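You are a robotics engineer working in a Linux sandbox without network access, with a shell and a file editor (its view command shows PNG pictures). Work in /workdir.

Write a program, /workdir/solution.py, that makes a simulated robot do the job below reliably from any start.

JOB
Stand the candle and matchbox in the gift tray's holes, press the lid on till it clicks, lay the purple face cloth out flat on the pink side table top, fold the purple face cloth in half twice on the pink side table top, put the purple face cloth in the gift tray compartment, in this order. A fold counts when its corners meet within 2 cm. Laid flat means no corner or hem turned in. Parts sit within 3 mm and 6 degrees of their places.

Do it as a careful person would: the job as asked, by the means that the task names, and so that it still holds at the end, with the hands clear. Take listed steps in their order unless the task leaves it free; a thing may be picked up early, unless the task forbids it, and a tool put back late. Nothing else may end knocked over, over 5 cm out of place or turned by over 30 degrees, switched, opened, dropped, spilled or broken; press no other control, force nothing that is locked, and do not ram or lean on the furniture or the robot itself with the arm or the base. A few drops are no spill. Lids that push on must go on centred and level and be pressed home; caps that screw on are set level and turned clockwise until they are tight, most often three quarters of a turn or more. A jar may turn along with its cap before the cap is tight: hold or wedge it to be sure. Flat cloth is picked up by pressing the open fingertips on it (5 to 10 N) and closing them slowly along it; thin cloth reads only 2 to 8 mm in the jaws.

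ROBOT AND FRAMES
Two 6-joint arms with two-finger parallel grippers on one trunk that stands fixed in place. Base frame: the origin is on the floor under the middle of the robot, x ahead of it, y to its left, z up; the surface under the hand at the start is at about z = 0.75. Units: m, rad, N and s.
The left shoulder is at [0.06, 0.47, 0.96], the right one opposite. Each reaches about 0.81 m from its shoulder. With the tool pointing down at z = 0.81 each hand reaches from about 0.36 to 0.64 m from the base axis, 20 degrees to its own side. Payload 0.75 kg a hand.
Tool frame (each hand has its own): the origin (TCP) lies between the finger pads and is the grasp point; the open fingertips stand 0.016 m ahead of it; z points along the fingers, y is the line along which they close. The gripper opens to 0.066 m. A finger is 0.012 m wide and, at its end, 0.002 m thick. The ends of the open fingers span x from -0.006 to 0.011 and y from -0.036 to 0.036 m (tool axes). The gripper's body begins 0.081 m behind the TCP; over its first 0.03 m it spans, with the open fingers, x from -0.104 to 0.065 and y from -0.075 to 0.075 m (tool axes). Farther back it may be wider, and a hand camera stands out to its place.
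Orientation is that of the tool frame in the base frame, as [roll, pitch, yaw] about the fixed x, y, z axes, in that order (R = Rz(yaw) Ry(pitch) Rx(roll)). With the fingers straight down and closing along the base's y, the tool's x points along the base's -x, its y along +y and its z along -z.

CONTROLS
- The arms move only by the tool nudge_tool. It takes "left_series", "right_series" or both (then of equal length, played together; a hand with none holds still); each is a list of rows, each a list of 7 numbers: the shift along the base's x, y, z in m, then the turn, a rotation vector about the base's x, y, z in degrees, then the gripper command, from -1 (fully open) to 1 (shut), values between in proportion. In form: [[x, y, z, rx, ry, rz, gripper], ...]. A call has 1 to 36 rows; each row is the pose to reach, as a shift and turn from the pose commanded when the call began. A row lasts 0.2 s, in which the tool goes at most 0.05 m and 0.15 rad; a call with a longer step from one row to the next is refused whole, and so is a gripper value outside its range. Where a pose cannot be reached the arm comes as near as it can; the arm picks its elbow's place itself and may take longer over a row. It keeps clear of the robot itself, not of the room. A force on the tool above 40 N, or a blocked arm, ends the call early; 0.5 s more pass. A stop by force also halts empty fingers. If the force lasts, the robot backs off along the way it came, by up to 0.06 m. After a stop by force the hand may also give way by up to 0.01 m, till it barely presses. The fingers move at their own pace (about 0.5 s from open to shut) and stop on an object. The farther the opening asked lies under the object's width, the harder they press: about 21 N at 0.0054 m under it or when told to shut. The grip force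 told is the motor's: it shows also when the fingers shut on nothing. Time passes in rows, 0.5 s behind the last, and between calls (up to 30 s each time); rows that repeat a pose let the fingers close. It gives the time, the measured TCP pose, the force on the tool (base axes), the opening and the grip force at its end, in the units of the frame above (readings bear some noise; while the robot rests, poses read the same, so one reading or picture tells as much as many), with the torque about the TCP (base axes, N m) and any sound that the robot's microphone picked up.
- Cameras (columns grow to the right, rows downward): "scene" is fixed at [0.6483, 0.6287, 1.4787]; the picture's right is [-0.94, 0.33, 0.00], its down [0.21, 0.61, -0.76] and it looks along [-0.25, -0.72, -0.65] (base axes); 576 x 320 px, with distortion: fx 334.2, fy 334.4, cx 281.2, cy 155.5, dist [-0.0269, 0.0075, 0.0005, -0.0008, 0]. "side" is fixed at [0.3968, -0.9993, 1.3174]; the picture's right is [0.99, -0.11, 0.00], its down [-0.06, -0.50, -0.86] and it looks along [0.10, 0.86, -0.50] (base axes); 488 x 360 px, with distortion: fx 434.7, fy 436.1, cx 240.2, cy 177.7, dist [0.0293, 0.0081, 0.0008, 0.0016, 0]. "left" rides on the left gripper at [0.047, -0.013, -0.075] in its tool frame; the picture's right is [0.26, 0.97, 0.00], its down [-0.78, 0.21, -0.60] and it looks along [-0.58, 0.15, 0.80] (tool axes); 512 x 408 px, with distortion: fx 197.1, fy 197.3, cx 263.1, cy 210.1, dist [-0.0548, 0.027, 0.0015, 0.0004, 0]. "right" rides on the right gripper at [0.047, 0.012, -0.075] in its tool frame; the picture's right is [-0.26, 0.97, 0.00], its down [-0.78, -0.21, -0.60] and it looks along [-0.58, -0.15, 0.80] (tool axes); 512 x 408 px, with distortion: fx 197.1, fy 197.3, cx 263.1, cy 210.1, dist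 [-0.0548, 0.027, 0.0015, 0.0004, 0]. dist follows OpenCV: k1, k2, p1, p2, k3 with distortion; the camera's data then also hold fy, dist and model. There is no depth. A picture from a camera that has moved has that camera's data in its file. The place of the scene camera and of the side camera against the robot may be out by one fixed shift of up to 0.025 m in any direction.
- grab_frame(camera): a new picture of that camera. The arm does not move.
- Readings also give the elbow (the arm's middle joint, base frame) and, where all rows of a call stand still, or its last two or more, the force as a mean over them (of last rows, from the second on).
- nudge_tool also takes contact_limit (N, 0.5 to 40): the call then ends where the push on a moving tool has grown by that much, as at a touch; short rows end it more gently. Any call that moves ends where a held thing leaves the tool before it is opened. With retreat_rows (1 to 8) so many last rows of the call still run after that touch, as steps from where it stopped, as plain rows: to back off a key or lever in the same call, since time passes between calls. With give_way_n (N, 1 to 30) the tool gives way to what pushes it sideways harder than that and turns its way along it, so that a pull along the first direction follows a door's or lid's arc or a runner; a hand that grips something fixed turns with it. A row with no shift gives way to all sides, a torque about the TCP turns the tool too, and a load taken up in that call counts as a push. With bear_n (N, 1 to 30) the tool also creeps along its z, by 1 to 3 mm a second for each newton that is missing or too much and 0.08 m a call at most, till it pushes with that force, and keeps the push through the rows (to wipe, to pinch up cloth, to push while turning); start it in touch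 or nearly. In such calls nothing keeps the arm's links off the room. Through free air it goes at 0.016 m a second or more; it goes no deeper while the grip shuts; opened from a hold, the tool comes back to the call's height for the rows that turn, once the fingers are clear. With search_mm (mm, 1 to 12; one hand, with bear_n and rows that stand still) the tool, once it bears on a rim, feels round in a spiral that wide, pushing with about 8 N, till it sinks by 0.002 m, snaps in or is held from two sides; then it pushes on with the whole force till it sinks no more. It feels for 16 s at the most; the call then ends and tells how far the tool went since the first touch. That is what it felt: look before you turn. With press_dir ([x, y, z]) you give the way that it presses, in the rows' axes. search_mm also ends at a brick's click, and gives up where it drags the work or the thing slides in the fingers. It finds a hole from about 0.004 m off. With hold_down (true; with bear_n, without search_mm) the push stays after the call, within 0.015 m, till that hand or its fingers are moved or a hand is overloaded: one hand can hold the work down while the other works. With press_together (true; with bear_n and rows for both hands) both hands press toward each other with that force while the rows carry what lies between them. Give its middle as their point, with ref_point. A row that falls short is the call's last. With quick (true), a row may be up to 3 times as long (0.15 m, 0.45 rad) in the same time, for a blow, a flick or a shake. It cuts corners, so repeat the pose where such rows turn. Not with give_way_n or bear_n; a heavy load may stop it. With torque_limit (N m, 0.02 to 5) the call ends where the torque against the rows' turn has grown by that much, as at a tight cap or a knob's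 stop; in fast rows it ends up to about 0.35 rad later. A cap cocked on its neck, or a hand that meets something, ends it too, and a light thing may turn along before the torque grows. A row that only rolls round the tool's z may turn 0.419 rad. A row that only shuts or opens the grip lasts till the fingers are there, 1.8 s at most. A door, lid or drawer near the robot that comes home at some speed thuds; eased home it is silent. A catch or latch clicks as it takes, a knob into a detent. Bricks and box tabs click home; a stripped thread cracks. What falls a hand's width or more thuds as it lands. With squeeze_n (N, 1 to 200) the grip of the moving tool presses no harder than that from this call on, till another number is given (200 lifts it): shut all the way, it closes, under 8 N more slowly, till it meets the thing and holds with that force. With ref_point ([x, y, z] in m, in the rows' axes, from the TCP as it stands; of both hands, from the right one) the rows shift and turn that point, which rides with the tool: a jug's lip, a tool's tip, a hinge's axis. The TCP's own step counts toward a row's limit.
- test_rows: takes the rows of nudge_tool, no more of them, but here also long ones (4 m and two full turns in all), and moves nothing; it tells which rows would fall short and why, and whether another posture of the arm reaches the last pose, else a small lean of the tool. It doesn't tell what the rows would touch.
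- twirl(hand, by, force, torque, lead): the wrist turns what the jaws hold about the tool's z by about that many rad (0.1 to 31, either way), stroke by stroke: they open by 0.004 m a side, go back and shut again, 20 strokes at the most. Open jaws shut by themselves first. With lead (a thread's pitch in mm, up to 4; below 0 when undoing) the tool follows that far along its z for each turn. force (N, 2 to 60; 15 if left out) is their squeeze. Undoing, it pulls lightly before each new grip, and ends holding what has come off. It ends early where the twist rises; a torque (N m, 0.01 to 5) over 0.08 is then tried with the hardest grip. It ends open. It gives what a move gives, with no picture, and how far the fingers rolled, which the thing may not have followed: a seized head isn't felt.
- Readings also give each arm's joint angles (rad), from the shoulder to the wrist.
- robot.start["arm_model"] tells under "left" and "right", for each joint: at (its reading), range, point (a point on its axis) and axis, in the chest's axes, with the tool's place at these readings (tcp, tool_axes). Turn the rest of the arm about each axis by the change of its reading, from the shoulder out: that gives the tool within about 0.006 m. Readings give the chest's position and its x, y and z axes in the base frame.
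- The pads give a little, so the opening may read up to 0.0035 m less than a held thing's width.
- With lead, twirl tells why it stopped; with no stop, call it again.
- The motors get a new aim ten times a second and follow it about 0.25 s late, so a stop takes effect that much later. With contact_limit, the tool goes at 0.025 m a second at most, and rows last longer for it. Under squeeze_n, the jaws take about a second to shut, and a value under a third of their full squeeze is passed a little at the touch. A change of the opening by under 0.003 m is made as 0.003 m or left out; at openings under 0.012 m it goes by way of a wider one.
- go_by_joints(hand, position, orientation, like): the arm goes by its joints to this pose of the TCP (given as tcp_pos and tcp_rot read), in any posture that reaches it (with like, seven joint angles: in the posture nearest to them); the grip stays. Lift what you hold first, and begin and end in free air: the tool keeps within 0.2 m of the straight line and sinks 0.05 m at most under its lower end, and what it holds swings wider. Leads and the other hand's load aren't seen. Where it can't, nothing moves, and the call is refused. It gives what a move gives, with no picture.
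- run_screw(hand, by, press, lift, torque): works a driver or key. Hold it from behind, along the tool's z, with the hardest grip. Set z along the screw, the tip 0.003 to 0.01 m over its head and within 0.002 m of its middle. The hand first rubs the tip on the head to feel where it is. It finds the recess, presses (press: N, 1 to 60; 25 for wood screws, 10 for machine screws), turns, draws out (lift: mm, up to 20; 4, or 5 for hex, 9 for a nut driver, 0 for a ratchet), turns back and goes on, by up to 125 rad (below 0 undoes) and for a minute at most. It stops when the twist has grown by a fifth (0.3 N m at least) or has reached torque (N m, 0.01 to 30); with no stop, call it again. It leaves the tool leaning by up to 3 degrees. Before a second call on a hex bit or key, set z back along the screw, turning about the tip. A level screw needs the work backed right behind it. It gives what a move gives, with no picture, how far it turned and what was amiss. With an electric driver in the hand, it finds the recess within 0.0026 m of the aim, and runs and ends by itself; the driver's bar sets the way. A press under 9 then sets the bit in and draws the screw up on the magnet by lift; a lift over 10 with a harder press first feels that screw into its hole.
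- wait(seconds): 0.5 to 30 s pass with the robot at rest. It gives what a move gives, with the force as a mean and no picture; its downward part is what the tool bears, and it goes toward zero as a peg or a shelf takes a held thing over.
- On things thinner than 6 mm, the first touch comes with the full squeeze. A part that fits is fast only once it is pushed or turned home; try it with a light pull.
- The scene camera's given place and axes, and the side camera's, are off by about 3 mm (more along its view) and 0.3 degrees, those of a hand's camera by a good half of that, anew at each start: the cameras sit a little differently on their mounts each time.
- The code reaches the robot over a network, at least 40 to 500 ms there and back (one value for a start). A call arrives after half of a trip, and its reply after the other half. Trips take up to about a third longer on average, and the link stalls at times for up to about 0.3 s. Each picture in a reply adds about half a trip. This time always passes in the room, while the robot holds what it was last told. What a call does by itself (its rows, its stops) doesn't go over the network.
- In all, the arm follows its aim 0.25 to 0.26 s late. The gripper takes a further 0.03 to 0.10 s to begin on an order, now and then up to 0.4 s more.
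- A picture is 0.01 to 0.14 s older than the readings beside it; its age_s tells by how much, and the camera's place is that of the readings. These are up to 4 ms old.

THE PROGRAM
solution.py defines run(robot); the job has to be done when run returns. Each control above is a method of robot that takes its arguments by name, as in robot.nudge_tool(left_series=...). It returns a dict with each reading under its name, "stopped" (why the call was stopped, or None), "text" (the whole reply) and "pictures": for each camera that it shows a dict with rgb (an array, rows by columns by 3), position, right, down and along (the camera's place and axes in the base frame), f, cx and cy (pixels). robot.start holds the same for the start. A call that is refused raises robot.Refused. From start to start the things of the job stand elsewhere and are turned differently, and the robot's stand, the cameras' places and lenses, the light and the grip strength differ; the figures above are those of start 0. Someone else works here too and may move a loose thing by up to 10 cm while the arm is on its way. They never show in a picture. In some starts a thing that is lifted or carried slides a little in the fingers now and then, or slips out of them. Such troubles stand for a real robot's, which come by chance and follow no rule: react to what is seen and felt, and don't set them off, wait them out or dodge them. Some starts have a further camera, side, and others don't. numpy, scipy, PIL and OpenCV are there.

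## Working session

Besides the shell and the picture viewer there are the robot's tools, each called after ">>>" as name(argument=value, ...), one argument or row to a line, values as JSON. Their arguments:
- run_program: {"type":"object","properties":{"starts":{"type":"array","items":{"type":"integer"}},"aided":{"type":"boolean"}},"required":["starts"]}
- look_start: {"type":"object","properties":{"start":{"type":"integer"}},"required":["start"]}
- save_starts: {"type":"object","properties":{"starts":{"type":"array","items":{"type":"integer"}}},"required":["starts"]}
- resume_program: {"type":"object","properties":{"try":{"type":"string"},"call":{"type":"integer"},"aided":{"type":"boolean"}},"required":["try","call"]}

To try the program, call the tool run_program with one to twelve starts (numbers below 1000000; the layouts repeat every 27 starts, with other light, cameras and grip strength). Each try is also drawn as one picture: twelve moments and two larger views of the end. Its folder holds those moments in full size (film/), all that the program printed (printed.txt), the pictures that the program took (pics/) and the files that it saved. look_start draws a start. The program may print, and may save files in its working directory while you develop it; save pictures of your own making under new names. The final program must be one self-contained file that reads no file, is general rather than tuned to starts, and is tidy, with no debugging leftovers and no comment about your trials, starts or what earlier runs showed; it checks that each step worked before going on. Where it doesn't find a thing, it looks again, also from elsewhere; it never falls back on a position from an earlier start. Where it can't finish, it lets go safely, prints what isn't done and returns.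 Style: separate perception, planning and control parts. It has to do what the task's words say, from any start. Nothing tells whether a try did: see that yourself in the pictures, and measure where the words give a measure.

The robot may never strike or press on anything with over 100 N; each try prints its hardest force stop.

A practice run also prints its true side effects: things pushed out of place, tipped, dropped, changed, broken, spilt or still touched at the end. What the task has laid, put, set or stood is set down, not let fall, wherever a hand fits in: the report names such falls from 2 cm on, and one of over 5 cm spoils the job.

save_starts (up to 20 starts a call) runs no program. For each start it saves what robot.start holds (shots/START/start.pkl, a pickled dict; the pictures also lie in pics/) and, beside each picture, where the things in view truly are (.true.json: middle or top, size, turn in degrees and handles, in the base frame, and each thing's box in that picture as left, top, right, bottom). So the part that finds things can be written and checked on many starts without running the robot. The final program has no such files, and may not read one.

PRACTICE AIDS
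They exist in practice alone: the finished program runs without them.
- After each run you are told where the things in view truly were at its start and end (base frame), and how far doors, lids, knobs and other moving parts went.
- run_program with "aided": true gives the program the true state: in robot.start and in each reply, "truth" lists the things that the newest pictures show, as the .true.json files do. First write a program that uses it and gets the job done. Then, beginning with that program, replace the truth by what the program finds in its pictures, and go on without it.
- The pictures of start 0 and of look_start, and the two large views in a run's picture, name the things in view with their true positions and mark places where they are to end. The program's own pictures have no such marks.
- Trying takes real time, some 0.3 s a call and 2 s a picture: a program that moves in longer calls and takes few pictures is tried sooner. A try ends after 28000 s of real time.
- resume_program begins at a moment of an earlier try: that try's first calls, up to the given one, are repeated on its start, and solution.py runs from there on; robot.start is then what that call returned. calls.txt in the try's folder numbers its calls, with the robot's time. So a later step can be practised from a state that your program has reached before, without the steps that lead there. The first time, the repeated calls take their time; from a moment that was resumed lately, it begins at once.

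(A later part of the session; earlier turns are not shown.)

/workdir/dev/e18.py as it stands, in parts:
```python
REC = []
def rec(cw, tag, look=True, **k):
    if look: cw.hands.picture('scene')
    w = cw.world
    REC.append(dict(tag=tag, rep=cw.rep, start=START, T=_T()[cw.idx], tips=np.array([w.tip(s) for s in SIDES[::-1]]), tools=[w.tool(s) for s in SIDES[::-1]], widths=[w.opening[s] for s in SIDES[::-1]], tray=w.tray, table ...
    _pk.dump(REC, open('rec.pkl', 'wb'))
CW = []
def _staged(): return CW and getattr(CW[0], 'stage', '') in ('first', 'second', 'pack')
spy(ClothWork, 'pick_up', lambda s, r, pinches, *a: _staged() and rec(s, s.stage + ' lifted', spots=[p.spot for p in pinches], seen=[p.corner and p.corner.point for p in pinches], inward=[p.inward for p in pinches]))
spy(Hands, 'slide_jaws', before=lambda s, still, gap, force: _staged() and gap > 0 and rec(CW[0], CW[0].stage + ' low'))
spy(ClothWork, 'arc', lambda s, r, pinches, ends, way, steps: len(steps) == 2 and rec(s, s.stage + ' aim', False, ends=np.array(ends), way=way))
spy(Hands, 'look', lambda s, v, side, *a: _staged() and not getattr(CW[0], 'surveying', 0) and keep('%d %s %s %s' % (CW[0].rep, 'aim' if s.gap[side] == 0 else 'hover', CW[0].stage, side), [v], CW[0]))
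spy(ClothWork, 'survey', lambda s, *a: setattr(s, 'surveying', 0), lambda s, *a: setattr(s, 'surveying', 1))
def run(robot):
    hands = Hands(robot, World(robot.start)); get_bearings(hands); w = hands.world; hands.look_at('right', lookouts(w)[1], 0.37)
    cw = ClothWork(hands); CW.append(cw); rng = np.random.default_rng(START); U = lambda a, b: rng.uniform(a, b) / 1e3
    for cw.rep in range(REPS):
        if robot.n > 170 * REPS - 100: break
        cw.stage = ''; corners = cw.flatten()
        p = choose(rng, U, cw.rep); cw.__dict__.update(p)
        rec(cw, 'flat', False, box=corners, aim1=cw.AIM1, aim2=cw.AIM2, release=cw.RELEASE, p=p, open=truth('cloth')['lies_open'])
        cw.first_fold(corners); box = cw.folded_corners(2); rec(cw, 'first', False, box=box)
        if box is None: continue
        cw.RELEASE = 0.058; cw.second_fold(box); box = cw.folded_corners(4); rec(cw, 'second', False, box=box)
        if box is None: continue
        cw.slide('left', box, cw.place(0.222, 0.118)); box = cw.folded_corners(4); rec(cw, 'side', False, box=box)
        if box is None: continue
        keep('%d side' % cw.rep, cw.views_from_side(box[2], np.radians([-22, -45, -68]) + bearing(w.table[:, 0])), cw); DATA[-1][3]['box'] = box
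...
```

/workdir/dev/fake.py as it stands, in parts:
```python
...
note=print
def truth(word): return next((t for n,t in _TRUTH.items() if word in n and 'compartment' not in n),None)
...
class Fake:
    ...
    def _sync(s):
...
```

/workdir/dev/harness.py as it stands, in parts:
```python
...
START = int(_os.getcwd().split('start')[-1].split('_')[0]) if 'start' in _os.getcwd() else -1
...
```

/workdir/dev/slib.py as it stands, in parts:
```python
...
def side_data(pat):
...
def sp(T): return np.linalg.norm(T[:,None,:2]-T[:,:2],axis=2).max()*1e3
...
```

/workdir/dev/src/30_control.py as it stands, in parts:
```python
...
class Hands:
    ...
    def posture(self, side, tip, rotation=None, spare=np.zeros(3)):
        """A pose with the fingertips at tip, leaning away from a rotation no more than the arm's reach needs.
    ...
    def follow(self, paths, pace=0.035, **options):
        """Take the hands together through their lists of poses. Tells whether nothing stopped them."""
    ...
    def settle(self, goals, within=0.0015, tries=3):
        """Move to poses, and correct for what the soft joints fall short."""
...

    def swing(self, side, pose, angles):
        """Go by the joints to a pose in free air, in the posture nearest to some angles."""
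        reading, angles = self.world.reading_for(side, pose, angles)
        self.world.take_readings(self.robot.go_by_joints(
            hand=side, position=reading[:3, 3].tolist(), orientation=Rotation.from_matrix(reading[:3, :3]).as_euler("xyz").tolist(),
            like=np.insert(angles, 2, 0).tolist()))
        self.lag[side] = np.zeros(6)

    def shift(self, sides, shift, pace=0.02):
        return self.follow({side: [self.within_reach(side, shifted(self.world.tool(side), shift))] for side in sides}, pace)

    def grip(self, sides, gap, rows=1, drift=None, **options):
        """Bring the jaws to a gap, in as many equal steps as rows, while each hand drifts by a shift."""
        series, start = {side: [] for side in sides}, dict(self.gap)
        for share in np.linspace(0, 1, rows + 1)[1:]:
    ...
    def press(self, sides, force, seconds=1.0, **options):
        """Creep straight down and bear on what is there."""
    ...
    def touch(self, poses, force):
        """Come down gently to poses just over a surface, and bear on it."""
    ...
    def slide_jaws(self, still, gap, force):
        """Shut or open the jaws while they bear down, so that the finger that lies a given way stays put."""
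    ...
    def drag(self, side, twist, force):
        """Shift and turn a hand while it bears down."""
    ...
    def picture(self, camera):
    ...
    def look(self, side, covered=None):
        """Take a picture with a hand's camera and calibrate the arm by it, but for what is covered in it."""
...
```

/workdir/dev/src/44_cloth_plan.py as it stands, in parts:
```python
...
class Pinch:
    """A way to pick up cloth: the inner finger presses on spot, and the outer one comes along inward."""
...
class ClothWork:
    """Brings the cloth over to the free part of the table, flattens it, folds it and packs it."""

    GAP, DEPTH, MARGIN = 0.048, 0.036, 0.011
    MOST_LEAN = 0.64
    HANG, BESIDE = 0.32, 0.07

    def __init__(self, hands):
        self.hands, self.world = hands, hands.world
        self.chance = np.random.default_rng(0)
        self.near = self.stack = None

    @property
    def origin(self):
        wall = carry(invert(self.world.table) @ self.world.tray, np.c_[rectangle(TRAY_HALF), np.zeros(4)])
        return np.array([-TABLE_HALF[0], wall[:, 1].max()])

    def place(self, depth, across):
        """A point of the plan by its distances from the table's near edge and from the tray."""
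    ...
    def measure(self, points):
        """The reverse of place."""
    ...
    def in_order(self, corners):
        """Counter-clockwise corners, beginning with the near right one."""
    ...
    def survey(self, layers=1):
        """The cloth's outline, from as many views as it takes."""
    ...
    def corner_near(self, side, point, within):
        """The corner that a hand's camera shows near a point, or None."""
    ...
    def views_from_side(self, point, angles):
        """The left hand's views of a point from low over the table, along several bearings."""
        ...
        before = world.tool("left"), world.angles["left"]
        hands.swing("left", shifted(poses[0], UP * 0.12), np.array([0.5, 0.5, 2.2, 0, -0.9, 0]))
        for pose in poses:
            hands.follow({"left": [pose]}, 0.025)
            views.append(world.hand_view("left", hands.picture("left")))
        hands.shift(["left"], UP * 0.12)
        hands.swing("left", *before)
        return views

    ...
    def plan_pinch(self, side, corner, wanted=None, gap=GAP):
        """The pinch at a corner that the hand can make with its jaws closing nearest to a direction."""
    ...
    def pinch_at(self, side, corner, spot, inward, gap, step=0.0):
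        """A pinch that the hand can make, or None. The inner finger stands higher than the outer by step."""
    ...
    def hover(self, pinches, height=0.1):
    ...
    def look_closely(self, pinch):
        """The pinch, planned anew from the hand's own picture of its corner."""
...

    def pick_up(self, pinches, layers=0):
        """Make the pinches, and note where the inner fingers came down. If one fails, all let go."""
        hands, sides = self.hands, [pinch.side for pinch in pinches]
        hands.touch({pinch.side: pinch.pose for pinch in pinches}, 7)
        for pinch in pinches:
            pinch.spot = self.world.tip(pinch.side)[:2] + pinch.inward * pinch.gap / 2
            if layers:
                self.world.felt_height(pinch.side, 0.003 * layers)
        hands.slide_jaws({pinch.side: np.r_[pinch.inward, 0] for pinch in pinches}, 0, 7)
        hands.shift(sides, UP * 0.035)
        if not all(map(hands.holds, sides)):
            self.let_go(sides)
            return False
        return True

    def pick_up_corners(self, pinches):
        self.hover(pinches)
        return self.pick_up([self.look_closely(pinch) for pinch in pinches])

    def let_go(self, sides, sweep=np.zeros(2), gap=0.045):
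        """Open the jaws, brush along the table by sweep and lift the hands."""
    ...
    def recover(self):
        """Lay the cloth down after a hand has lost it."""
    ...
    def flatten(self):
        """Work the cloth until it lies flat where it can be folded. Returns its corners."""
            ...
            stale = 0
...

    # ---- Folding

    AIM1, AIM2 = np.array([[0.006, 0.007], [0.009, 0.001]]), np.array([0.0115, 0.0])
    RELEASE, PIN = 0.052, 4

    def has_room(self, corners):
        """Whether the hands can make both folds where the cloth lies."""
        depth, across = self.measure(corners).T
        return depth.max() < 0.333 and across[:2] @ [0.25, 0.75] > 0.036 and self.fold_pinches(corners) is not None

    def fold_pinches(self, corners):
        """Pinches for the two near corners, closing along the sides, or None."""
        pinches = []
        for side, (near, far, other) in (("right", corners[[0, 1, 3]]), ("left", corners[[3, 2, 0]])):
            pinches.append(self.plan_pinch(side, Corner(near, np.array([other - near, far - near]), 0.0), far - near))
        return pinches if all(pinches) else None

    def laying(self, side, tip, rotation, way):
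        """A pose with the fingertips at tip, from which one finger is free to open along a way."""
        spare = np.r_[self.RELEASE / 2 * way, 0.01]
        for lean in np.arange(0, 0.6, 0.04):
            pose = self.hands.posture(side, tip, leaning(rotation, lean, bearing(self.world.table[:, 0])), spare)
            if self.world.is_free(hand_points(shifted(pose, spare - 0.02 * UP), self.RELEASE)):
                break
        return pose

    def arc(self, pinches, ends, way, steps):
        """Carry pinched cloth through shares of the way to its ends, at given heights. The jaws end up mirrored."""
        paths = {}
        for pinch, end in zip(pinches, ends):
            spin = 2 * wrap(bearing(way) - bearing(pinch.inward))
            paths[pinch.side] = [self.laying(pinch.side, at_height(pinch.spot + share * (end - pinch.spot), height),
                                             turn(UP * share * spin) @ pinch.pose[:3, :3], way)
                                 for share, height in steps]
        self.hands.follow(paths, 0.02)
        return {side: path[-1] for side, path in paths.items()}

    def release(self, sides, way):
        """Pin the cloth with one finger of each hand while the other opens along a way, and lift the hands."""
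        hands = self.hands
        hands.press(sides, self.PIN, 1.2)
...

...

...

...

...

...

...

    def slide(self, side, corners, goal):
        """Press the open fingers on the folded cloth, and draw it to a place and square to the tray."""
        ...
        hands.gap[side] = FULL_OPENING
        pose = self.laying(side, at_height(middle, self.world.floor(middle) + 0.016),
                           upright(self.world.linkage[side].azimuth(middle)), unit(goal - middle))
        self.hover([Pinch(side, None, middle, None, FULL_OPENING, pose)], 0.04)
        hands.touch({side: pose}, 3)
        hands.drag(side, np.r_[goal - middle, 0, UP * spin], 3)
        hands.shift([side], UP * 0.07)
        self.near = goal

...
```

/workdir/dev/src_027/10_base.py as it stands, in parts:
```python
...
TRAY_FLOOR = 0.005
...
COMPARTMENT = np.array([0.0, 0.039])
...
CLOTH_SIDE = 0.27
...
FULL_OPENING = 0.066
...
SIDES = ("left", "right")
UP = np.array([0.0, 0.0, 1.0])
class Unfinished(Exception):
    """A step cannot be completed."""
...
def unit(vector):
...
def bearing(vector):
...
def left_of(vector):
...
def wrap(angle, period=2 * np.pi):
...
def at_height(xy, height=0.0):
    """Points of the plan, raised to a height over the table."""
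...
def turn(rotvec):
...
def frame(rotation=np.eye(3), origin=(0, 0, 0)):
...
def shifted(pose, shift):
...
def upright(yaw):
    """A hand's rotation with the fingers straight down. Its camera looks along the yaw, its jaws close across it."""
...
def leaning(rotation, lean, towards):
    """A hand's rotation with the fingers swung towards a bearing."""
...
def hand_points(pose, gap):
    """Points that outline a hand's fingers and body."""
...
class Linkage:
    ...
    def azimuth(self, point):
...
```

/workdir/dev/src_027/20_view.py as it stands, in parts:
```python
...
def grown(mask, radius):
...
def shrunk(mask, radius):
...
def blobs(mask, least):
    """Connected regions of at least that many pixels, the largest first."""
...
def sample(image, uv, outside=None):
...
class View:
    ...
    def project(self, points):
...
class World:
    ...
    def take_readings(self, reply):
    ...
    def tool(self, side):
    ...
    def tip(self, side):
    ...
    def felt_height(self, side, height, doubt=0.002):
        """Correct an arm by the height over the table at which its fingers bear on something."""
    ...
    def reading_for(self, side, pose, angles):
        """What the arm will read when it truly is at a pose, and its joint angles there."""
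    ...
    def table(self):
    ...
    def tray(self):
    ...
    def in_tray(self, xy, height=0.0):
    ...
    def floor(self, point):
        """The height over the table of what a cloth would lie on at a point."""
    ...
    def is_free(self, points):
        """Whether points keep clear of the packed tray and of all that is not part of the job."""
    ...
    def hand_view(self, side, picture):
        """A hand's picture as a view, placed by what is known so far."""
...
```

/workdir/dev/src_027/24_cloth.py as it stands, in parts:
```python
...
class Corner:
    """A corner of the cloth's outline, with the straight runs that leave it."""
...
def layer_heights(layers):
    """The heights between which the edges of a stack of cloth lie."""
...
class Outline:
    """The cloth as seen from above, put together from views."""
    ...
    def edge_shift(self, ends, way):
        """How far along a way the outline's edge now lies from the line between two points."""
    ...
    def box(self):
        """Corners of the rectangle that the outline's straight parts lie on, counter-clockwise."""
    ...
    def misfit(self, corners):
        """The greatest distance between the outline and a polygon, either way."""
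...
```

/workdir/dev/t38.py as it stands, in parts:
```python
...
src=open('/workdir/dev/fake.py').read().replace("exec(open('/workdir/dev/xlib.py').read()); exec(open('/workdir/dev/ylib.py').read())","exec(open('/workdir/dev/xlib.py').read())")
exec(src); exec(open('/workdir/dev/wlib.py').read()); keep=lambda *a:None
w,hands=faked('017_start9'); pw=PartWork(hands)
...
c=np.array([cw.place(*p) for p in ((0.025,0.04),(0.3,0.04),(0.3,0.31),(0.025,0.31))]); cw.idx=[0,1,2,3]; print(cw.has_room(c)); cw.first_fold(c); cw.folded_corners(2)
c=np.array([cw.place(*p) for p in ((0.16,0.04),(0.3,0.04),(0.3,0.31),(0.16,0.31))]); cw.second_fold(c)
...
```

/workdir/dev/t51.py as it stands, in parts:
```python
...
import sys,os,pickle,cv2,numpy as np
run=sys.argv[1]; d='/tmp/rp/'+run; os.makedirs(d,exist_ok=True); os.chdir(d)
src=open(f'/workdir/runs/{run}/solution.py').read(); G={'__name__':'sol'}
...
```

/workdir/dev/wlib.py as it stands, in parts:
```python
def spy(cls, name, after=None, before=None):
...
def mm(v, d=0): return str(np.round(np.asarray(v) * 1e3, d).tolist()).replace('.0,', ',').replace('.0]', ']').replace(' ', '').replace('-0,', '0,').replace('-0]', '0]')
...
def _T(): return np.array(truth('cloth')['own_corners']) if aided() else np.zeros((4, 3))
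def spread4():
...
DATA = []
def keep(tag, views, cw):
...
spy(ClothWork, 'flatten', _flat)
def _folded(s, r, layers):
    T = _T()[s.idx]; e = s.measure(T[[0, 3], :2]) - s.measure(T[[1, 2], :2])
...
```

```bash
cd /workdir; for d in runs/029_*; do grep -B4 -E "^R w" $d/trace.txt | grep -E "^R w|#" | sed -E 's/.*(F\[[^]]*\]) (w[0-9.]+ [0-9.]+).*/\2 \1/' | tr '\n' ' ' | sed 's/R w True \(\[[0-9.]*\]\)/=> \1\n/g'; done | sed 's/F\[[^,]*,[^,]*, /z/g; s/\]//g' | sort -t'>' -k2 | head -40
```

```text
 
 w0.0659 0.6 z11.7 w0.0106 29.8 z10.9 w0.0104 31.1 z10.8 w0.0101 30.1 z-2.3 => [10.1
 w0.0656 0.2 z9.3 w0.0108 33.1 z11.1 w0.0108 30.3 z10.7 w0.0104 29.2 z-3.3 => [10.4
 w0.0661 0.1 z10.2 w0.0108 22.7 z10.3 w0.011 22.1 z9.4 w0.0104 20.9 z-1.7 => [10.4
 w0.0659 0.1 z10.8 w0.0109 32.8 z9.6 w0.0109 32.2 z10.2 w0.0106 30.5 z-2.7 => [10.6
 w0.066 0.2 z11.7 w0.0116 21.0 z8.1 w0.0116 21.0 z9.1 w0.0107 19.5 z-3.1 => [10.7
 w0.066 0.1 z9.4 w0.0116 23.5 z8.9 w0.0116 24.6 z8.5 w0.0109 22.5 z-3.3 => [10.9
 w0.0661 0.3 z10.1 w0.0115 27.5 z9.7 w0.0115 27.7 z9.4 w0.0109 24.9 z-2.9 => [10.9
 w0.066 0.0 z9.6 w0.012 31.8 z8.5 w0.012 31.9 z7.6 w0.0114 30.7 z-3.7 => [11.4
 w0.0659 0.1 z11.4 w0.0126 31.0 z11.1 w0.0126 30.9 z9.5 w0.0115 27.2 z-2.9 => [11.5
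w0.066 0.6 z11.2 w0.0119 19.9 z9.8 w0.0118 21.3 z10.0 w0.0116 20.4 z-2.4 => [11.6
 w0.066 0.0 z11.7 w0.0129 24.0 z8.9 w0.0129 23.7 z9.3 w0.0117 20.8 z-2.9 => [11.7
 w0.066 0.4 z11.3 w0.012 32.3 z11.2 w0.0118 32.6 z12.8 w0.0117 33.0 z-2.1 => [11.7
 w0.0659 0.8 z11.8 w0.0122 32.7 z10.0 w0.0122 31.5 z9.8 w0.0118 31.3 z-2.2 => [11.8
 w0.066 0.9 z10.6 w0.0128 21.1 z9.7 w0.0126 20.8 z9.8 w0.012 19.5 z-2.2 => [12
 w0.0659 0.0 z11.9 w0.0133 26.0 z8.7 w0.0133 26.1 z8.3 w0.0122 25.3 z-2.6 => [12.2
 w0.0659 1.1 z10.6 w0.0128 33.0 z8.1 w0.0128 33.2 z8.9 w0.0122 30.3 z-3.9 => [12.2
 w0.0656 0.5 z8.5 w0.0136 33.2 z10.7 w0.0136 32.9 z9.8 w0.0124 30.7 z-2.7 => [12.4
 w0.066 0.0 z10.4 w0.0128 21.1 z10.0 w0.013 20.3 z9.1 w0.0124 18.7 z-2.5 => [12.4
 w0.066 0.0 z8.6 w0.0136 29.3 z8.9 w0.0132 32.8 z7.9 w0.0124 30.2 z-2.9 => [12.4
 w0.0659 0.3 z12.7 w0.0133 26.1 z8.3 w0.0133 26.1 z10.0 w0.0126 23.6 z-2.2 => [12.6
 w0.0659 0.4 z9.9 w0.0134 31.7 z9.5 w0.0134 32.0 z9.6 w0.0126 28.5 z-2.1 => [12.6
 w0.066 0.8 z10.3 w0.0139 20.7 z9.6 w0.0133 24.0 z8.8 w0.0126 22.5 z-3.0 => [12.6
 w0.0661 0.0 z9.0 w0.0136 27.3 z9.0 w0.0136 26.9 z8.7 w0.0126 24.7 z-3.2 => [12.6
 w0.066 0.0 z12.2 w0.0128 21.3 z11.2 w0.0128 21.4 z9.4 w0.0128 20.3 z-2.2 => [12.8
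 w0.066 0.3 z9.9 w0.0143 21.1 z9.1 w0.0139 23.0 z9.3 w0.0128 20.0 z-3.6 => [12.8
 w0.066 0.0 z9.3 w0.015 24.4 z9.2 w0.0148 24.9 z10.1 w0.0129 21.9 z-3.5 => [12.9
 w0.066 1.1 z11.6 w0.0133 23.6 z10.0 w0.0133 23.8 z10.4 w0.0129 24.0 z-2.2 => [12.9
 w0.0661 0.2 z11.0 w0.014 23.6 z10.7 w0.014 23.3 z10.6 w0.0131 22.1 z-2.6 => [13.1
 w0.0658 0.7 z11.5 w0.0146 30.0 z9.9 w0.0146 30.4 z10.4 w0.0135 26.7 z-3.0 => [13.5
 w0.0661 0.1 z9.5 w0.014 22.3 z10.1 w0.014 22.9 z9.0 w0.0137 22.0 z-3.5 => [13.7
 w0.066 0.0 z11.8 w0.0158 17.8 z9.7 w0.0158 18.8 z8.3 w0.015 16.5 z-3.0 => [15
 w0.0659 0.1 z9.3 w0.018 17.1 z8.4 w0.0169 23.4 z8.3 w0.0166 22.9 z-3.0 => [16.6
```

```bash
cd /workdir; cp -r dev/src dev/src_029; python3 - <<'EOF'
import re
p='/workdir/dev/src/44_cloth_plan.py'; s=open(p).read()
def rep(a,b,n=1):
    global s
    assert s.count(a)==n,(a,s.count(a)); s=s.replace(a,b)
rep('''    HANG, BESIDE = 0.32, 0.07
''','''    HANG, BESIDE = 0.32, 0.07

    # How much farther than onto its mirror image a fold is taken, along and to the left of its way:
    # cloth slips back as it is let go, and the outer layers run short round the second crease.
    FIRST_ALLOWANCE = np.array([[0.006, 0.008], [0.011, 0.001]])
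    SECOND_ALLOWANCE = np.array([0.0145, 0.004])
''')
rep('''    def pick_up(self, pinches, layers=0):
        """Make the pinches, and note where the inner fingers came down. If one fails, all let go."""
        hands, sides = self.hands, [pinch.side for pinch in pinches]
        hands.touch({pinch.side: pinch.pose for pinch in pinches}, 7)
        for pinch in pinches:
            pinch.spot = self.world.tip(pinch.side)[:2] + pinch.inward * pinch.gap / 2
            if layers:
                self.world.felt_height(pinch.side, 0.003 * layers)
        hands.slide_jaws({pinch.side: np.r_[pinch.inward, 0] for pinch in pinches}, 0, 7)
        hands.shift(sides, UP * 0.035)
        if not all(map(hands.holds, sides)):
            self.let_go(sides)
            return False
        return True

    def pick_up_corners(self, pinches):
        self.hover(pinches)
        return self.pick_up([self.look_closely(pinch) for pinch in pinches])
''','''    def close_on(self, pinches, lies_flat=False):
        """Make the pinches, and note where the inner fingers came down."""
        self.hands.touch({pinch.side: pinch.pose for pinch in pinches}, 7)
        for pinch in pinches:
            pinch.spot = self.world.tip(pinch.side)[:2] + pinch.inward * pinch.gap / 2
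            if lies_flat:
                self.world.felt_height(pinch.side, 0.003)
        self.hands.slide_jaws({pinch.side: np.r_[pinch.inward, 0] for pinch in pinches}, 0, 7)

    def lift(self, pinches):
        """Raise the pinches a little. Tells whether all hold; if not, all let go."""
        sides = [pinch.side for pinch in pinches]
        self.hands.shift(sides, UP * 0.035)
        if all(map(self.hands.holds, sides)):
            return True
        self.let_go(sides)
        return False

    def pick_up_corners(self, pinches):
        self.hover(pinches)
        self.close_on([self.look_closely(pinch) for pinch in pinches])
        return self.lift(pinches)
''')
a=s.index('    # ---- Folding'); s=s[:a]+'''    # ---- Folding

    def has_room(self, corners):
        """Whether the hands can make both folds where the cloth lies."""
        depth, across = self.measure(corners).T
        return depth.max() < 0.333 and across[:2] @ [0.25, 0.75] > 0.036 and self.fold_pinches(corners) is not None

    def fold_pinches(self, corners):
        """Pinches for the two near corners, closing along the sides, or None."""
        pinches = []
        for side, (near, far, other) in (("right", corners[[0, 1, 3]]), ("left", corners[[3, 2, 0]])):
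            pinches.append(self.plan_pinch(side, Corner(near, np.array([other - near, far - near]), 0.0), far - near))
        return pinches if all(pinches) else None

    def laying(self, side, tip, rotation, way, gap):
        """A pose with the fingertips at tip, from which one finger is free to open along a way to a gap."""
        spare = np.r_[gap / 2 * way, 0.01]
        for lean in np.arange(0, 0.6, 0.04):
            pose = self.hands.posture(side, tip, leaning(rotation, lean, bearing(self.world.table[:, 0])), spare)
            if self.world.is_free(hand_points(shifted(pose, spare - 0.02 * UP), gap)):
                break
        return pose

    def arc(self, pinches, ends, way, gap, steps):
        """Carry pinched cloth through shares of the way to its ends, at given heights. The jaws end up mirrored."""
        paths = {}
        for pinch, end in zip(pinches, ends):
            spin = 2 * wrap(bearing(way) - bearing(pinch.inward))
            paths[pinch.side] = [self.laying(pinch.side, at_height(pinch.spot + share * (end - pinch.spot), height),
                                             turn(UP * share * spin) @ pinch.pose[:3, :3], way, gap)
                                 for share, height in steps]
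        self.hands.follow(paths, 0.02)
        return {side: path[-1] for side, path in paths.items()}

    def release(self, sides, way, gap):
        """Pin the cloth with one finger of each hand while the other opens along a way, and lift the hands."""
        hands = self.hands
        hands.press(sides, 4, 1.2)
        jaws = {side: self.world.tool(side)[:3, 1] for side in sides}
        hands.slide_jaws({side: -np.sign(axis[:2] @ way) * axis for side, axis in jaws.items()}, gap, 4)
        hands.shift(sides, UP * 0.07)

    def fold_over(self, pinches, ends, way, height, gap, aim_anew):
        """Fold pinched cloth over, and aim anew when it is nearly there."""
        sides = [pinch.side for pinch in pinches]
        self.arc(pinches, ends, way, gap, [(0.12, 0.06), (0.45, 0.105), (0.72, 0.075), (0.86, height + 0.028)])
        if not all(map(self.hands.holds, sides)):
            return self.recover()
        self.hands.settle(self.arc(pinches, aim_anew(), way, gap, [(0.96, height + 0.012), (1, height)]), 0.002, 2)
        self.release(sides, way, gap)

    def first_fold(self, corners):
        """Lay the near hem on the far one."""
        pinches = self.fold_pinches(corners)
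        self.hover(pinches)
        pinches = [self.look_closely(pinch) for pinch in pinches]
        self.close_on(pinches, lies_flat=True)
        if not self.lift(pinches):
            return
        way = unit(corners[1] + corners[2] - corners[0] - corners[3])
        offsets = np.array([pinch.spot - pinch.corner.point for pinch in pinches])
        offsets += self.FIRST_ALLOWANCE @ [way, left_of(way)] - 2 * np.outer(offsets @ way, way)

        def aim_anew():
            seen = [self.corner_near(pinch.side, far, 0.03) for pinch, far in zip(pinches, corners[1:3])]
            return [corner.point if corner else far for corner, far in zip(seen, corners[1:3])] + offsets

        self.near = corners.mean(axis=0) + way * CLOTH_SIDE / 4
        self.fold_over(pinches, corners[1:3] + offsets, way, 0.018, 0.052, aim_anew)

    def second_fold(self, corners):
        """Lay the strip's right end on its left one, so that the crease faces the tray."""
        way = unit(corners[3] - corners[0])
        start = corners[0] - left_of(way) * CLOTH_SIDE / 4
        pinches = (self.pinch_at("left", None, start + 0.042 * way, way, gap, 0.005) for gap in (0.056, 0.048))
        pinch = next(filter(None, pinches), None)
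        if not pinch:
            return
        self.hover([pinch])

        def end_shift(ends):
            view = self.hands.look("left")
            return way * Outline([view], ends.mean(axis=0), layer_heights(2), 0.1).edge_shift(ends, way)

        start = start + end_shift(corners[:2])
        self.close_on([pinch])
        if not self.lift([pinch]):
            return
        offset = pinch.spot - start
        end = (corners[3] - left_of(way) * CLOTH_SIDE / 4 + offset - 2 * (offset @ way) * way
               + self.SECOND_ALLOWANCE @ [way, left_of(way)])
        # With the leading finger a little lower, it smooths the end down as the jaws open.
        pinch.pose = frame(leaning(pinch.pose[:3, :3], -0.125, bearing(way)), pinch.pose[:3, 3])
        self.near = corners.mean(axis=0) + way * CLOTH_SIDE / 4
        self.fold_over([pinch], [end], way, 0.026, 0.058, lambda: [end + end_shift(corners[2:])])

    def folded_corners(self, layers):
        """The corners of the cloth's outline if that fits a neat stack of so many layers, else None."""
        outline = self.survey(layers)
        if not outline.whole:
            return None
        corners = self.in_order(outline.box())
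        sides = np.linalg.norm(corners - np.roll(corners, -1, axis=0), axis=1)
        expected = np.tile([0.137, 0.273 if layers == 2 else 0.137], 2)
        return corners if np.abs(sides - expected).max() < 0.02 and outline.misfit(corners) < 0.025 else None

    def slide(self, corners, goal):
        """Draw the folded cloth to a place and square to the tray, under open fingers. Returns its corners or None."""
        hands, middle = self.hands, corners.mean(axis=0)
        spin = wrap(bearing(self.world.tray[:, 0]) - bearing(corners[1] + corners[2] - corners[0] - corners[3]), np.pi / 2)
        pose = self.laying("left", at_height(middle, self.world.floor(middle) + 0.016),
                           upright(self.world.linkage["left"].azimuth(middle)), unit(goal - middle), 0.058)
        self.hover([Pinch("left", None, middle, None, FULL_OPENING, pose)], 0.04)
        hands.touch({"left": pose}, 3)
        hands.drag("left", np.r_[goal - middle, 0, UP * spin], 3)
        hands.shift(["left"], UP * 0.07)
        self.near = goal
        return self.folded_corners(4)

    def corners_meet(self, within):
        """Whether the stack's four loose corners are seen to lie together, where a hand can look at them."""
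        self.stack = self.slide(self.stack, self.place(0.222, 0.118))
        if self.stack is None:
            return False
        views = self.views_from_side(self.stack[2], np.radians([-22, -45, -68]) + bearing(self.world.table[:, 0]))
        ends = layer_ends(views, self.stack[2])
        return len(ends) > 1 and np.linalg.norm(ends[:, None] - ends, axis=2).max() < within

    def fold(self):
        """Lay the cloth out and fold it twice, beginning again if a fold turns out badly."""
        for within in (0.012, 0.012, 0.013, 0.013, 0.014, 0.015, 0.016, 0.017, 0.018, 0.02):
            self.first_fold(self.flatten())
            strip = self.folded_corners(2)
            if strip is not None:
                self.second_fold(strip)
                self.stack = self.folded_corners(4)
                if self.stack is not None and self.corners_meet(within):
                    return
        raise Unfinished("the folds did not come out neatly")

    # ---- Packing

    def pack(self, corners, choosy):
        """Pinch all layers at their crease, and draw them over the tray's wall into the compartment.

        If choosy, a pinch is given up when its thickness shows that it has missed a layer or bunched them.
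        """
        hands, middle = self.hands, corners.mean(axis=0)
        way = unit(corners[2] + corners[3] - corners[0] - corners[1])
        pinch = self.pinch_at("right", None, corners[:2].mean(axis=0) + 0.052 * way, way, FULL_OPENING, 0.012)
        if not pinch:
            return
        self.hover([pinch])
        hands.look("right")
        self.close_on([pinch])
        if choosy and not 0.0117 < self.world.opening["right"] < 0.0152:
            return self.release(["right"], -way, 0.058)
        if self.lift([pinch]):
            self.near = self.world.in_tray(COMPARTMENT)[:2]
            goal = self.near + pinch.spot - middle
            steps = [(pinch.spot - 0.02 * way, 0.06), (goal + 0.05 * way, 0.06), (goal, 0.035)]
            hands.follow({"right": [hands.posture("right", at_height(*step), pinch.pose[:3, :3]) for step in steps]}, 0.015)
            self.release(["right"], -way, 0.058)

    def stow(self):
        """Bring the folded cloth into the compartment."""
        for attempt in range(8):
            beside = self.place(self.measure(self.world.in_tray(COMPARTMENT)[:2])[0], 0.118)
            self.stack = self.slide(self.stack, beside)
            if self.stack is not None:
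                self.pack(self.stack, attempt < 3)
                self.stack = self.folded_corners(4)
            if self.stack is None:
                self.fold()
            elif all(self.world.floor(corner) == TRAY_FLOOR for corner in self.stack):
                return
        raise Unfinished("the cloth is not in the compartment")
'''
open(p,'w').write(s)
p='/workdir/dev/src/24_cloth.py'; s=open(p).read()
s=s.rstrip('\n')+'''


def layer_ends(views, point):
    """Where the layers of a folded cloth end near a point, from its left profile in low views along several bearings."""
    reach, heights = np.arange(0.03, -0.045, -0.0005), np.arange(-0.012, 0.052, 0.0005)
    outwards, profiles = [left_of(point - view.pose[:2, 3]) for view in views], []
    for view, outward in zip(views, outwards):
        uv = view.project(at_height(point + reach[:, None] * outward) + heights[:, None, None] * UP)
        redness, blueness = (sample(channel, uv) for channel in view.colour[:2])
        found = blobs(grown(shrunk((blueness > 0.12) & (blueness > redness - 0.04), 1), 1), 100)
        if not found:
            return np.zeros((0, 2))
        profiles.append(np.where(found[0].any(axis=1), reach[found[0].argmax(axis=1)], -0.06))
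    profile, rows = gaussian_filter1d(np.mean(profiles, axis=0), 1.0), []
    for sign in (1, -1):
        slanted = profile + sign * heights
        peaks = (slanted == maximum_filter1d(slanted, 9)) & (profile > profile.max() - 0.032)
        rows += list(np.flatnonzero(peaks[4:-4]) + 4 - 3 * sign)
    return point + np.linalg.lstsq(outwards, maximum_filter1d(profiles, 5, axis=1)[:, rows], rcond=None)[0].T
'''
open(p,'w').write(s)
EOF
cat > dev/t68.py <<'EOF'
exec(open('/workdir/dev/slib.py').read())
S=sum([side_data(p) for p in sys.argv[1:]],[]); S.sort(key=lambda s:sp(s[3]))
E=np.array([[sp(T),sp(layer_ends(V,pt))] for name,V,pt,T,c in S]); d=E[:,1]-E[:,0]
print('bias %.1f sd %.1f corr %.2f'%(d.mean(),d.std(),np.corrcoef(E.T)[0,1])); print(' '.join('%s:%d/%d'%(s[0],*e) for s,e in zip(S,E)))
EOF
python3 dev/t68.py '029*'; grep -n "hands.look(\"right\")" dev/src/*.py
```

```text
bias -3.2 sd 2.8 corr 0.82
73.1:5/2 74.0:7/6 71.1:9/5 67.0:9/8 71.2:10/10 77.2:11/6 68.2:11/10 71.0:12/10 70.0:12/11 76.0:12/11 69.1:12/7 68.1:12/10 67.1:13/11 68.0:14/10 72.0:14/9 76.2:15/11 78.0:15/12 73.2:15/11 74.1:16/7 75.1:16/16 70.2:16/12 77.0:16/15 78.1:16/14 73.0:18/15 67.2:18/15 76.1:19/13 69.2:19/16 70.1:20/19 69.0:21/15 72.2:23/16 72.1:23/22 78.2:28/13
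dev/src/44_cloth_plan.py:487:        hands.look("right")
```

```bash
cd /workdir; python3 - <<'EOF'
p='/workdir/dev/src/44_cloth_plan.py'; s=open(p).read()
def rep(a,b,n=1):
    global s
    assert s.count(a)==n,(a,s.count(a)); s=s.replace(a,b)
rep('''    def slide(self, corners, goal):''','''    def slide(self, side, corners, goal):''')
rep('''        pose = self.laying("left", at_height(middle, self.world.floor(middle) + 0.016),
                           upright(self.world.linkage["left"].azimuth(middle)), unit(goal - middle), 0.058)
        self.hover([Pinch("left", None, middle, None, FULL_OPENING, pose)], 0.04)
        hands.touch({"left": pose}, 3)
        hands.drag("left", np.r_[goal - middle, 0, UP * spin], 3)
        hands.shift(["left"], UP * 0.07)
''','''        pose = self.laying(side, at_height(middle, self.world.floor(middle) + 0.016),
                           upright(self.world.linkage[side].azimuth(middle)), unit(goal - middle), 0.058)
        self.hover([Pinch(side, None, middle, None, FULL_OPENING, pose)], 0.04)
        hands.touch({side: pose}, 3)
        hands.drag(side, np.r_[goal - middle, 0, UP * spin], 3)
        hands.shift([side], UP * 0.07)
''')
rep('self.slide(self.stack, self.place(0.222, 0.118))','self.slide("left", self.stack, self.place(0.222, 0.118))')
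a=s.index('    def stow(self)')
s=s[:a]+'''    def stow(self):
        """Bring the folded cloth into the compartment."""
        for attempt in range(8):
            goal = self.world.in_tray(COMPARTMENT)[:2]
            if self.world.floor(self.stack.mean(axis=0)) == TRAY_FLOOR:
                self.stack = self.slide("right", self.stack, goal)
            else:
                self.stack = self.slide("left", self.stack, self.place(self.measure(goal)[0], 0.118))
                if self.stack is not None:
                    self.pack(self.stack, attempt < 3)
                    self.stack = self.folded_corners(4)
            if self.stack is None:
                self.fold()
            elif all(self.world.floor(corner) == TRAY_FLOOR for corner in self.stack):
                return
        raise Unfinished("the cloth is not in the compartment")
'''
open(p,'w').write(s)
p='/workdir/dev/wlib.py'; s=open(p).read()
a=s.index('def _folded(s, r, layers)')
s=s[:a]+'''REC = []
def rec(cw, tag, **k):
    w = cw.world
    REC.append(dict(tag=tag, start=START, T=_T()[getattr(cw, 'idx', range(4))], tips=np.array([w.tip(s) for s in SIDES[::-1]]), widths=[w.opening[s] for s in SIDES[::-1]], tray=w.tray, table=w.table, n=cw.hands.robot.n, **k))
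    _pk.dump(REC, open('rec.pkl', 'wb'))
def _folded(s, r, layers):
    T = _T()[s.idx]; e = s.measure(T[[0, 3], :2]) - s.measure(T[[1, 2], :2]); rec(s, s.stage, box=r)
    if s.stage == 'slide' and r is not None: return
    note('R', s.stage, '' if r is not None else 'NO', *([mm(e[0]), mm(e[1])] if layers == 2 else [mm((s.measure(T[[0, 1, 3], :2]) - s.measure(T[2, :2])).ravel()), spread4()]))
spy(ClothWork, 'folded_corners', _folded)
spy(ClothWork, 'flatten', lambda s, r: rec(s, 'flat', box=r), lambda s: setattr(s, 'stage', ''))
for _n in ('first_fold', 'second_fold', 'slide', 'pack'):
    spy(ClothWork, _n, before=lambda s, *a, n=_n: setattr(s, 'stage', n.replace('_fold', '')))
def _closed(s, r, pinches, *a):
    note('R w' if getattr(s, 'stage', '') == 'pack' else 'PINCH', mm([s.world.opening[p.side] for p in pinches], 1))
    if getattr(s, 'stage', ''): rec(s, s.stage + ' closed', spots=[p.spot for p in pinches])
spy(ClothWork, 'close_on', _closed)
spy(ClothWork, 'lift', lambda s, r, pinches: r or note('R nolift' if getattr(s, 'stage', '') else 'NOLIFT'))
def _side(s, views, point, angles):
    keep('0 side', views, s); DATA[-1][3]['box'] = s.stack; _pk.dump(DATA, open('data.pkl', 'wb')); e = layer_ends(views, point)
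    est = round(1e3 * np.linalg.norm(e[:, None] - e, axis=2).max(), 1) if len(e) else None
    note('R est', est, 'true', spread4()); rec(s, 'side', est=est)
spy(ClothWork, 'views_from_side', _side)
spy(ClothWork, 'stretch', lambda s, r: note('STRETCH', mm(r)))
spy(ClothWork, 'recover', before=lambda s: note('R lost' if getattr(s, 'stage', '') else 'LOST'))
spy(ClothWork, 'stow', lambda s, r: note('R at', mm(np.array((truth('cloth') or dict(centre=[0, 0]))['centre'][:2]) - s.world.in_tray(COMPARTMENT)[:2]), s.hands.robot.n))
'''
open(p,'w').write(s)
EOF
cat dev/t38.py; cat dev/fake.py
```

```text
exec(open('/workdir/dev/lib.py').read())
src=open('/workdir/dev/fake.py').read().replace("exec(open('/workdir/dev/xlib.py').read()); exec(open('/workdir/dev/ylib.py').read())","exec(open('/workdir/dev/xlib.py').read())")
exec(src); exec(open('/workdir/dev/wlib.py').read()); keep=lambda *a:None
w,hands=faked('017_start9'); pw=PartWork(hands)
for so in FITS:
    t=truth(so.name); pw.poses[so]=so.resting(t['centre'][:2],turn(UP*np.radians(t['yaw'])))
Sighting.track=lambda s,p,*a:p; Sighting.in_jaws=lambda s,p,*a:p; note=lambda *a:None
View.tray_match=1; P=dict(pw.poses); pw.take_stock(); pw.poses=P; pw.find=lambda so:pw.poses[so]
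for so,wd in ((CANDLE,0.055),(MATCHBOX,0.014),(LID,0.056)):
    hands.robot.width=wd; print(pw.pick_up(so),hands.robot.n); pw.put_in(so); print(pw.is_seated(so),hands.robot.n,hands.robot.short)
hands.robot.width=0.004; cw=ClothWork(hands); next(cw.find()); print(cw.near); o=cw.survey()
c=np.array([cw.place(*p) for p in ((0.025,0.04),(0.3,0.04),(0.3,0.31),(0.025,0.31))]); cw.idx=[0,1,2,3]; print(cw.has_room(c)); cw.first_fold(c); cw.folded_corners(2)
c=np.array([cw.place(*p) for p in ((0.16,0.04),(0.3,0.04),(0.3,0.31),(0.16,0.31))]); cw.second_fold(c)
c=np.array([cw.place(*p) for p in ((0.16,0.17),(0.3,0.17),(0.3,0.31),(0.16,0.31))]); cw.slide('left',c,cw.place(0.14,0.118)); c=c-c.mean(0)+cw.place(0.14,0.118); print(hands.robot.n); cw.pack(c); print(hands.robot.n); withdraw(hands); print(hands.robot.short)
"""A kinematic stand-in, to catch exceptions offline: exec after lib.py."""
exec(open('/workdir/dev/xlib.py').read()); exec(open('/workdir/dev/ylib.py').read())
import pickle as _pk
_TRUTH={}
note=print
def truth(word): return next((t for n,t in _TRUTH.items() if word in n and 'compartment' not in n),None)
keep=snap=lambda *a:None
class Fake:
    class Refused(Exception): pass
    def __init__(s,w,log,width=0.004): s.w,s.start,s.n,s.width=w,log[0][2],0,width; s.r=dict(s.start); s.short=[]; s._sync()
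    def _sync(s):
        for h in SIDES:
            s.r[h+'_tcp_pos']=s.w.reading[h][:3,3]; s.r[h+'_tcp_rot']=Rotation.from_matrix(s.w.reading[h][:3,:3]).as_euler('xyz'); q=np.zeros(7); q[s.w.linkage[h].real]=s.w.angles[h]; s.r[h+'_joint angles']=q
    def nudge_tool(s,**kw):
        s.n+=1; s._sync(); s.r=dict(s.r,stopped=None,text='')
        for h in SIDES:
            if h+'_series' in kw:
                rows=np.array(kw[h+'_series']); assert 1<=len(rows)<=36
                d=np.diff(np.r_[np.zeros((1,7)),rows],axis=0); assert np.linalg.norm(d[:,:3],axis=1).max()<=0.05
                L=s.w.linkage[h]; q=s.w.angles[h]
                for r in rows:
                    P=twisted(s.w.reading[h],np.r_[r[:3],np.radians(r[3:6])]); q=L.inverse(P,q); e=np.linalg.norm(twist_between(L.forward(q)[0],P))
                    if e>0.012: s.short.append((s.n,h,round(e,3)))
                s.r[h+'_tcp_pos']=P[:3,3]; s.r[h+'_tcp_rot']=Rotation.from_matrix(P[:3,:3]).as_euler('xyz'); Q=np.zeros(7); Q[L.real]=q; s.r[h+'_joint angles']=Q
                s.r[h+'_width']=max((1-rows[-1,6])/2*0.066,s.width)
        return s.r
    def grab_frame(s,camera):
        s.n+=1; p=dict(s.start['pictures'][camera])
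        if camera in SIDES:
            P=s.w.reading[camera]@s.w.told_mount[camera]; p.update(right=P[:3,0],down=P[:3,1],along=P[:3,2],position=P[:3,3])
        return dict(s.r,pictures={camera:p})
def faked(run):
    log=load(run); rp=Replay(log); _TRUTH.update(rp.truth)
    for _,_,r in log[:12]:
        for t in r.get('truth',[]) or []: _TRUTH[t['name']]=t
    w,hands=startup(rp); hands.robot=Fake(w,log); w.register=lambda *a,**k:None
    return w,hands
```

```bash
cd /workdir; python3 - <<'EOF'
p='/workdir/dev/fake.py'; s=open(p).read()
s=s.replace('''    def grab_frame(s,camera):''','''    def go_by_joints(s,hand,position,orientation,like):
        s.n+=1; s._sync(); s.r=dict(s.r,stopped=None,text=''); s.r[hand+'_tcp_pos']=position; s.r[hand+'_tcp_rot']=orientation; s.r[hand+'_joint angles']=like
        return s.r
    def grab_frame(s,camera):''')
open(p,'w').write(s)
p='/workdir/dev/t38.py'; s=open(p).read()
s=s.replace("keep=lambda *a:None","keep=lambda *a:DATA.append([0,0,0,{}]); START=0; os.chdir('/tmp')".replace("os.chdir","__import__('os').chdir"),1)
s=s.replace("cw.slide('left',c,cw.place(0.14,0.118)); c=","cw.stack=c; cw.folded_corners=lambda n:c-c.mean(0)+cw.near; print(cw.corners_meet(0.012)); cw.slide('left',c,cw.place(0.14,0.118)); c=").replace("cw.pack(c);","cw.pack(c,True); cw.pack(c,False); cw.slide('right',c-c.mean(0)+cw.near+0.02,cw.near);")
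open(p,'w').write(s)
EOF
python3 dev/t38.py 2>&1 | tail -20
```

```text
calibrate True
orient True [ 0.53 -0.06 -0.    0.41 -0.18 -0.  ] {'name': 'wooden gift tray', 'centre': [0.412, -0.18, 0.762], 'size': [0.282, 0.204, 0.024], 'yaw': -90.0, 'tilt': 0, 'foot_top_z': [0.75, 0.774]}
[ 0.53 -0.06  0.    0.41 -0.18 -0.  ]
True 21
True 39 []
True 53
True 73 []
True 89
True 229 []
[ 0.54 -0.5 ]
True
False
292
319
[]
```

```bash
cd /workdir; python3 - <<'EOF'
p='/workdir/dev/src/30_control.py'; s=open(p).read()
a=s.index('    def swing('); b=s.index('    def shift(')
s=s[:a]+'''    def swing(self, side, pose, angles):
        """Go by the joints to a pose in free air, in the posture nearest to some angles. Tells whether it went."""
        reading, angles = self.world.reading_for(side, pose, angles)
        orientation = Rotation.from_matrix(reading[:3, :3]).as_euler("xyz")
        try:
            reply = self.robot.go_by_joints(hand=side, position=reading[:3, 3].tolist(),
                                            orientation=orientation.tolist(), like=np.insert(angles, 2, 0).tolist())
        except self.robot.Refused:
            return False
        self.world.take_readings(reply)
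        self.lag[side] = np.zeros(6)
        return not reply["stopped"]

'''+s[b:]
open(p,'w').write(s)
p='/workdir/dev/src/44_cloth_plan.py'; s=open(p).read()
def rep(a,b,n=1):
    global s
    assert s.count(a)==n,(a,s.count(a)); s=s.replace(a,b)
rep('''        hands.swing("left", shifted(poses[0], UP * 0.12), np.array([0.5, 0.5, 2.2, 0, -0.9, 0]))
        for pose in poses:
            hands.follow({"left": [pose]}, 0.025)
            views.append(world.hand_view("left", hands.picture("left")))
        hands.shift(["left"], UP * 0.12)
        hands.swing("left", *before)
''','''        if hands.swing("left", shifted(poses[0], UP * 0.12), np.array([0.5, 0.5, 2.2, 0, -0.9, 0])):
            for pose in poses:
                hands.follow({"left": [pose]}, 0.025)
                views.append(world.hand_view("left", hands.picture("left")))
            hands.shift(["left"], UP * 0.12)
        hands.swing("left", *before)
''')
rep('''        ends = layer_ends(views, self.stack[2])
        return len(ends) > 1''','''        if not views:
            print("The folded corners could be checked from above only.")
            return True
        ends = layer_ends(views, self.stack[2])
        return len(ends) > 1''')
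open(p,'w').write(s)
p='/workdir/dev/wlib.py'; s=open(p).read()
s=s.replace("def _side(s, views, point, angles):\n","def _side(s, views, point, angles):\n    if not views: return note('R noviews')\n")
open(p,'w').write(s)
EOF
python3 dev/t38.py 2>&1 | tail -5; python3 dev/build.py dev/wlib.py
```

```text
True
False
292
319
[]
2153 lines
```

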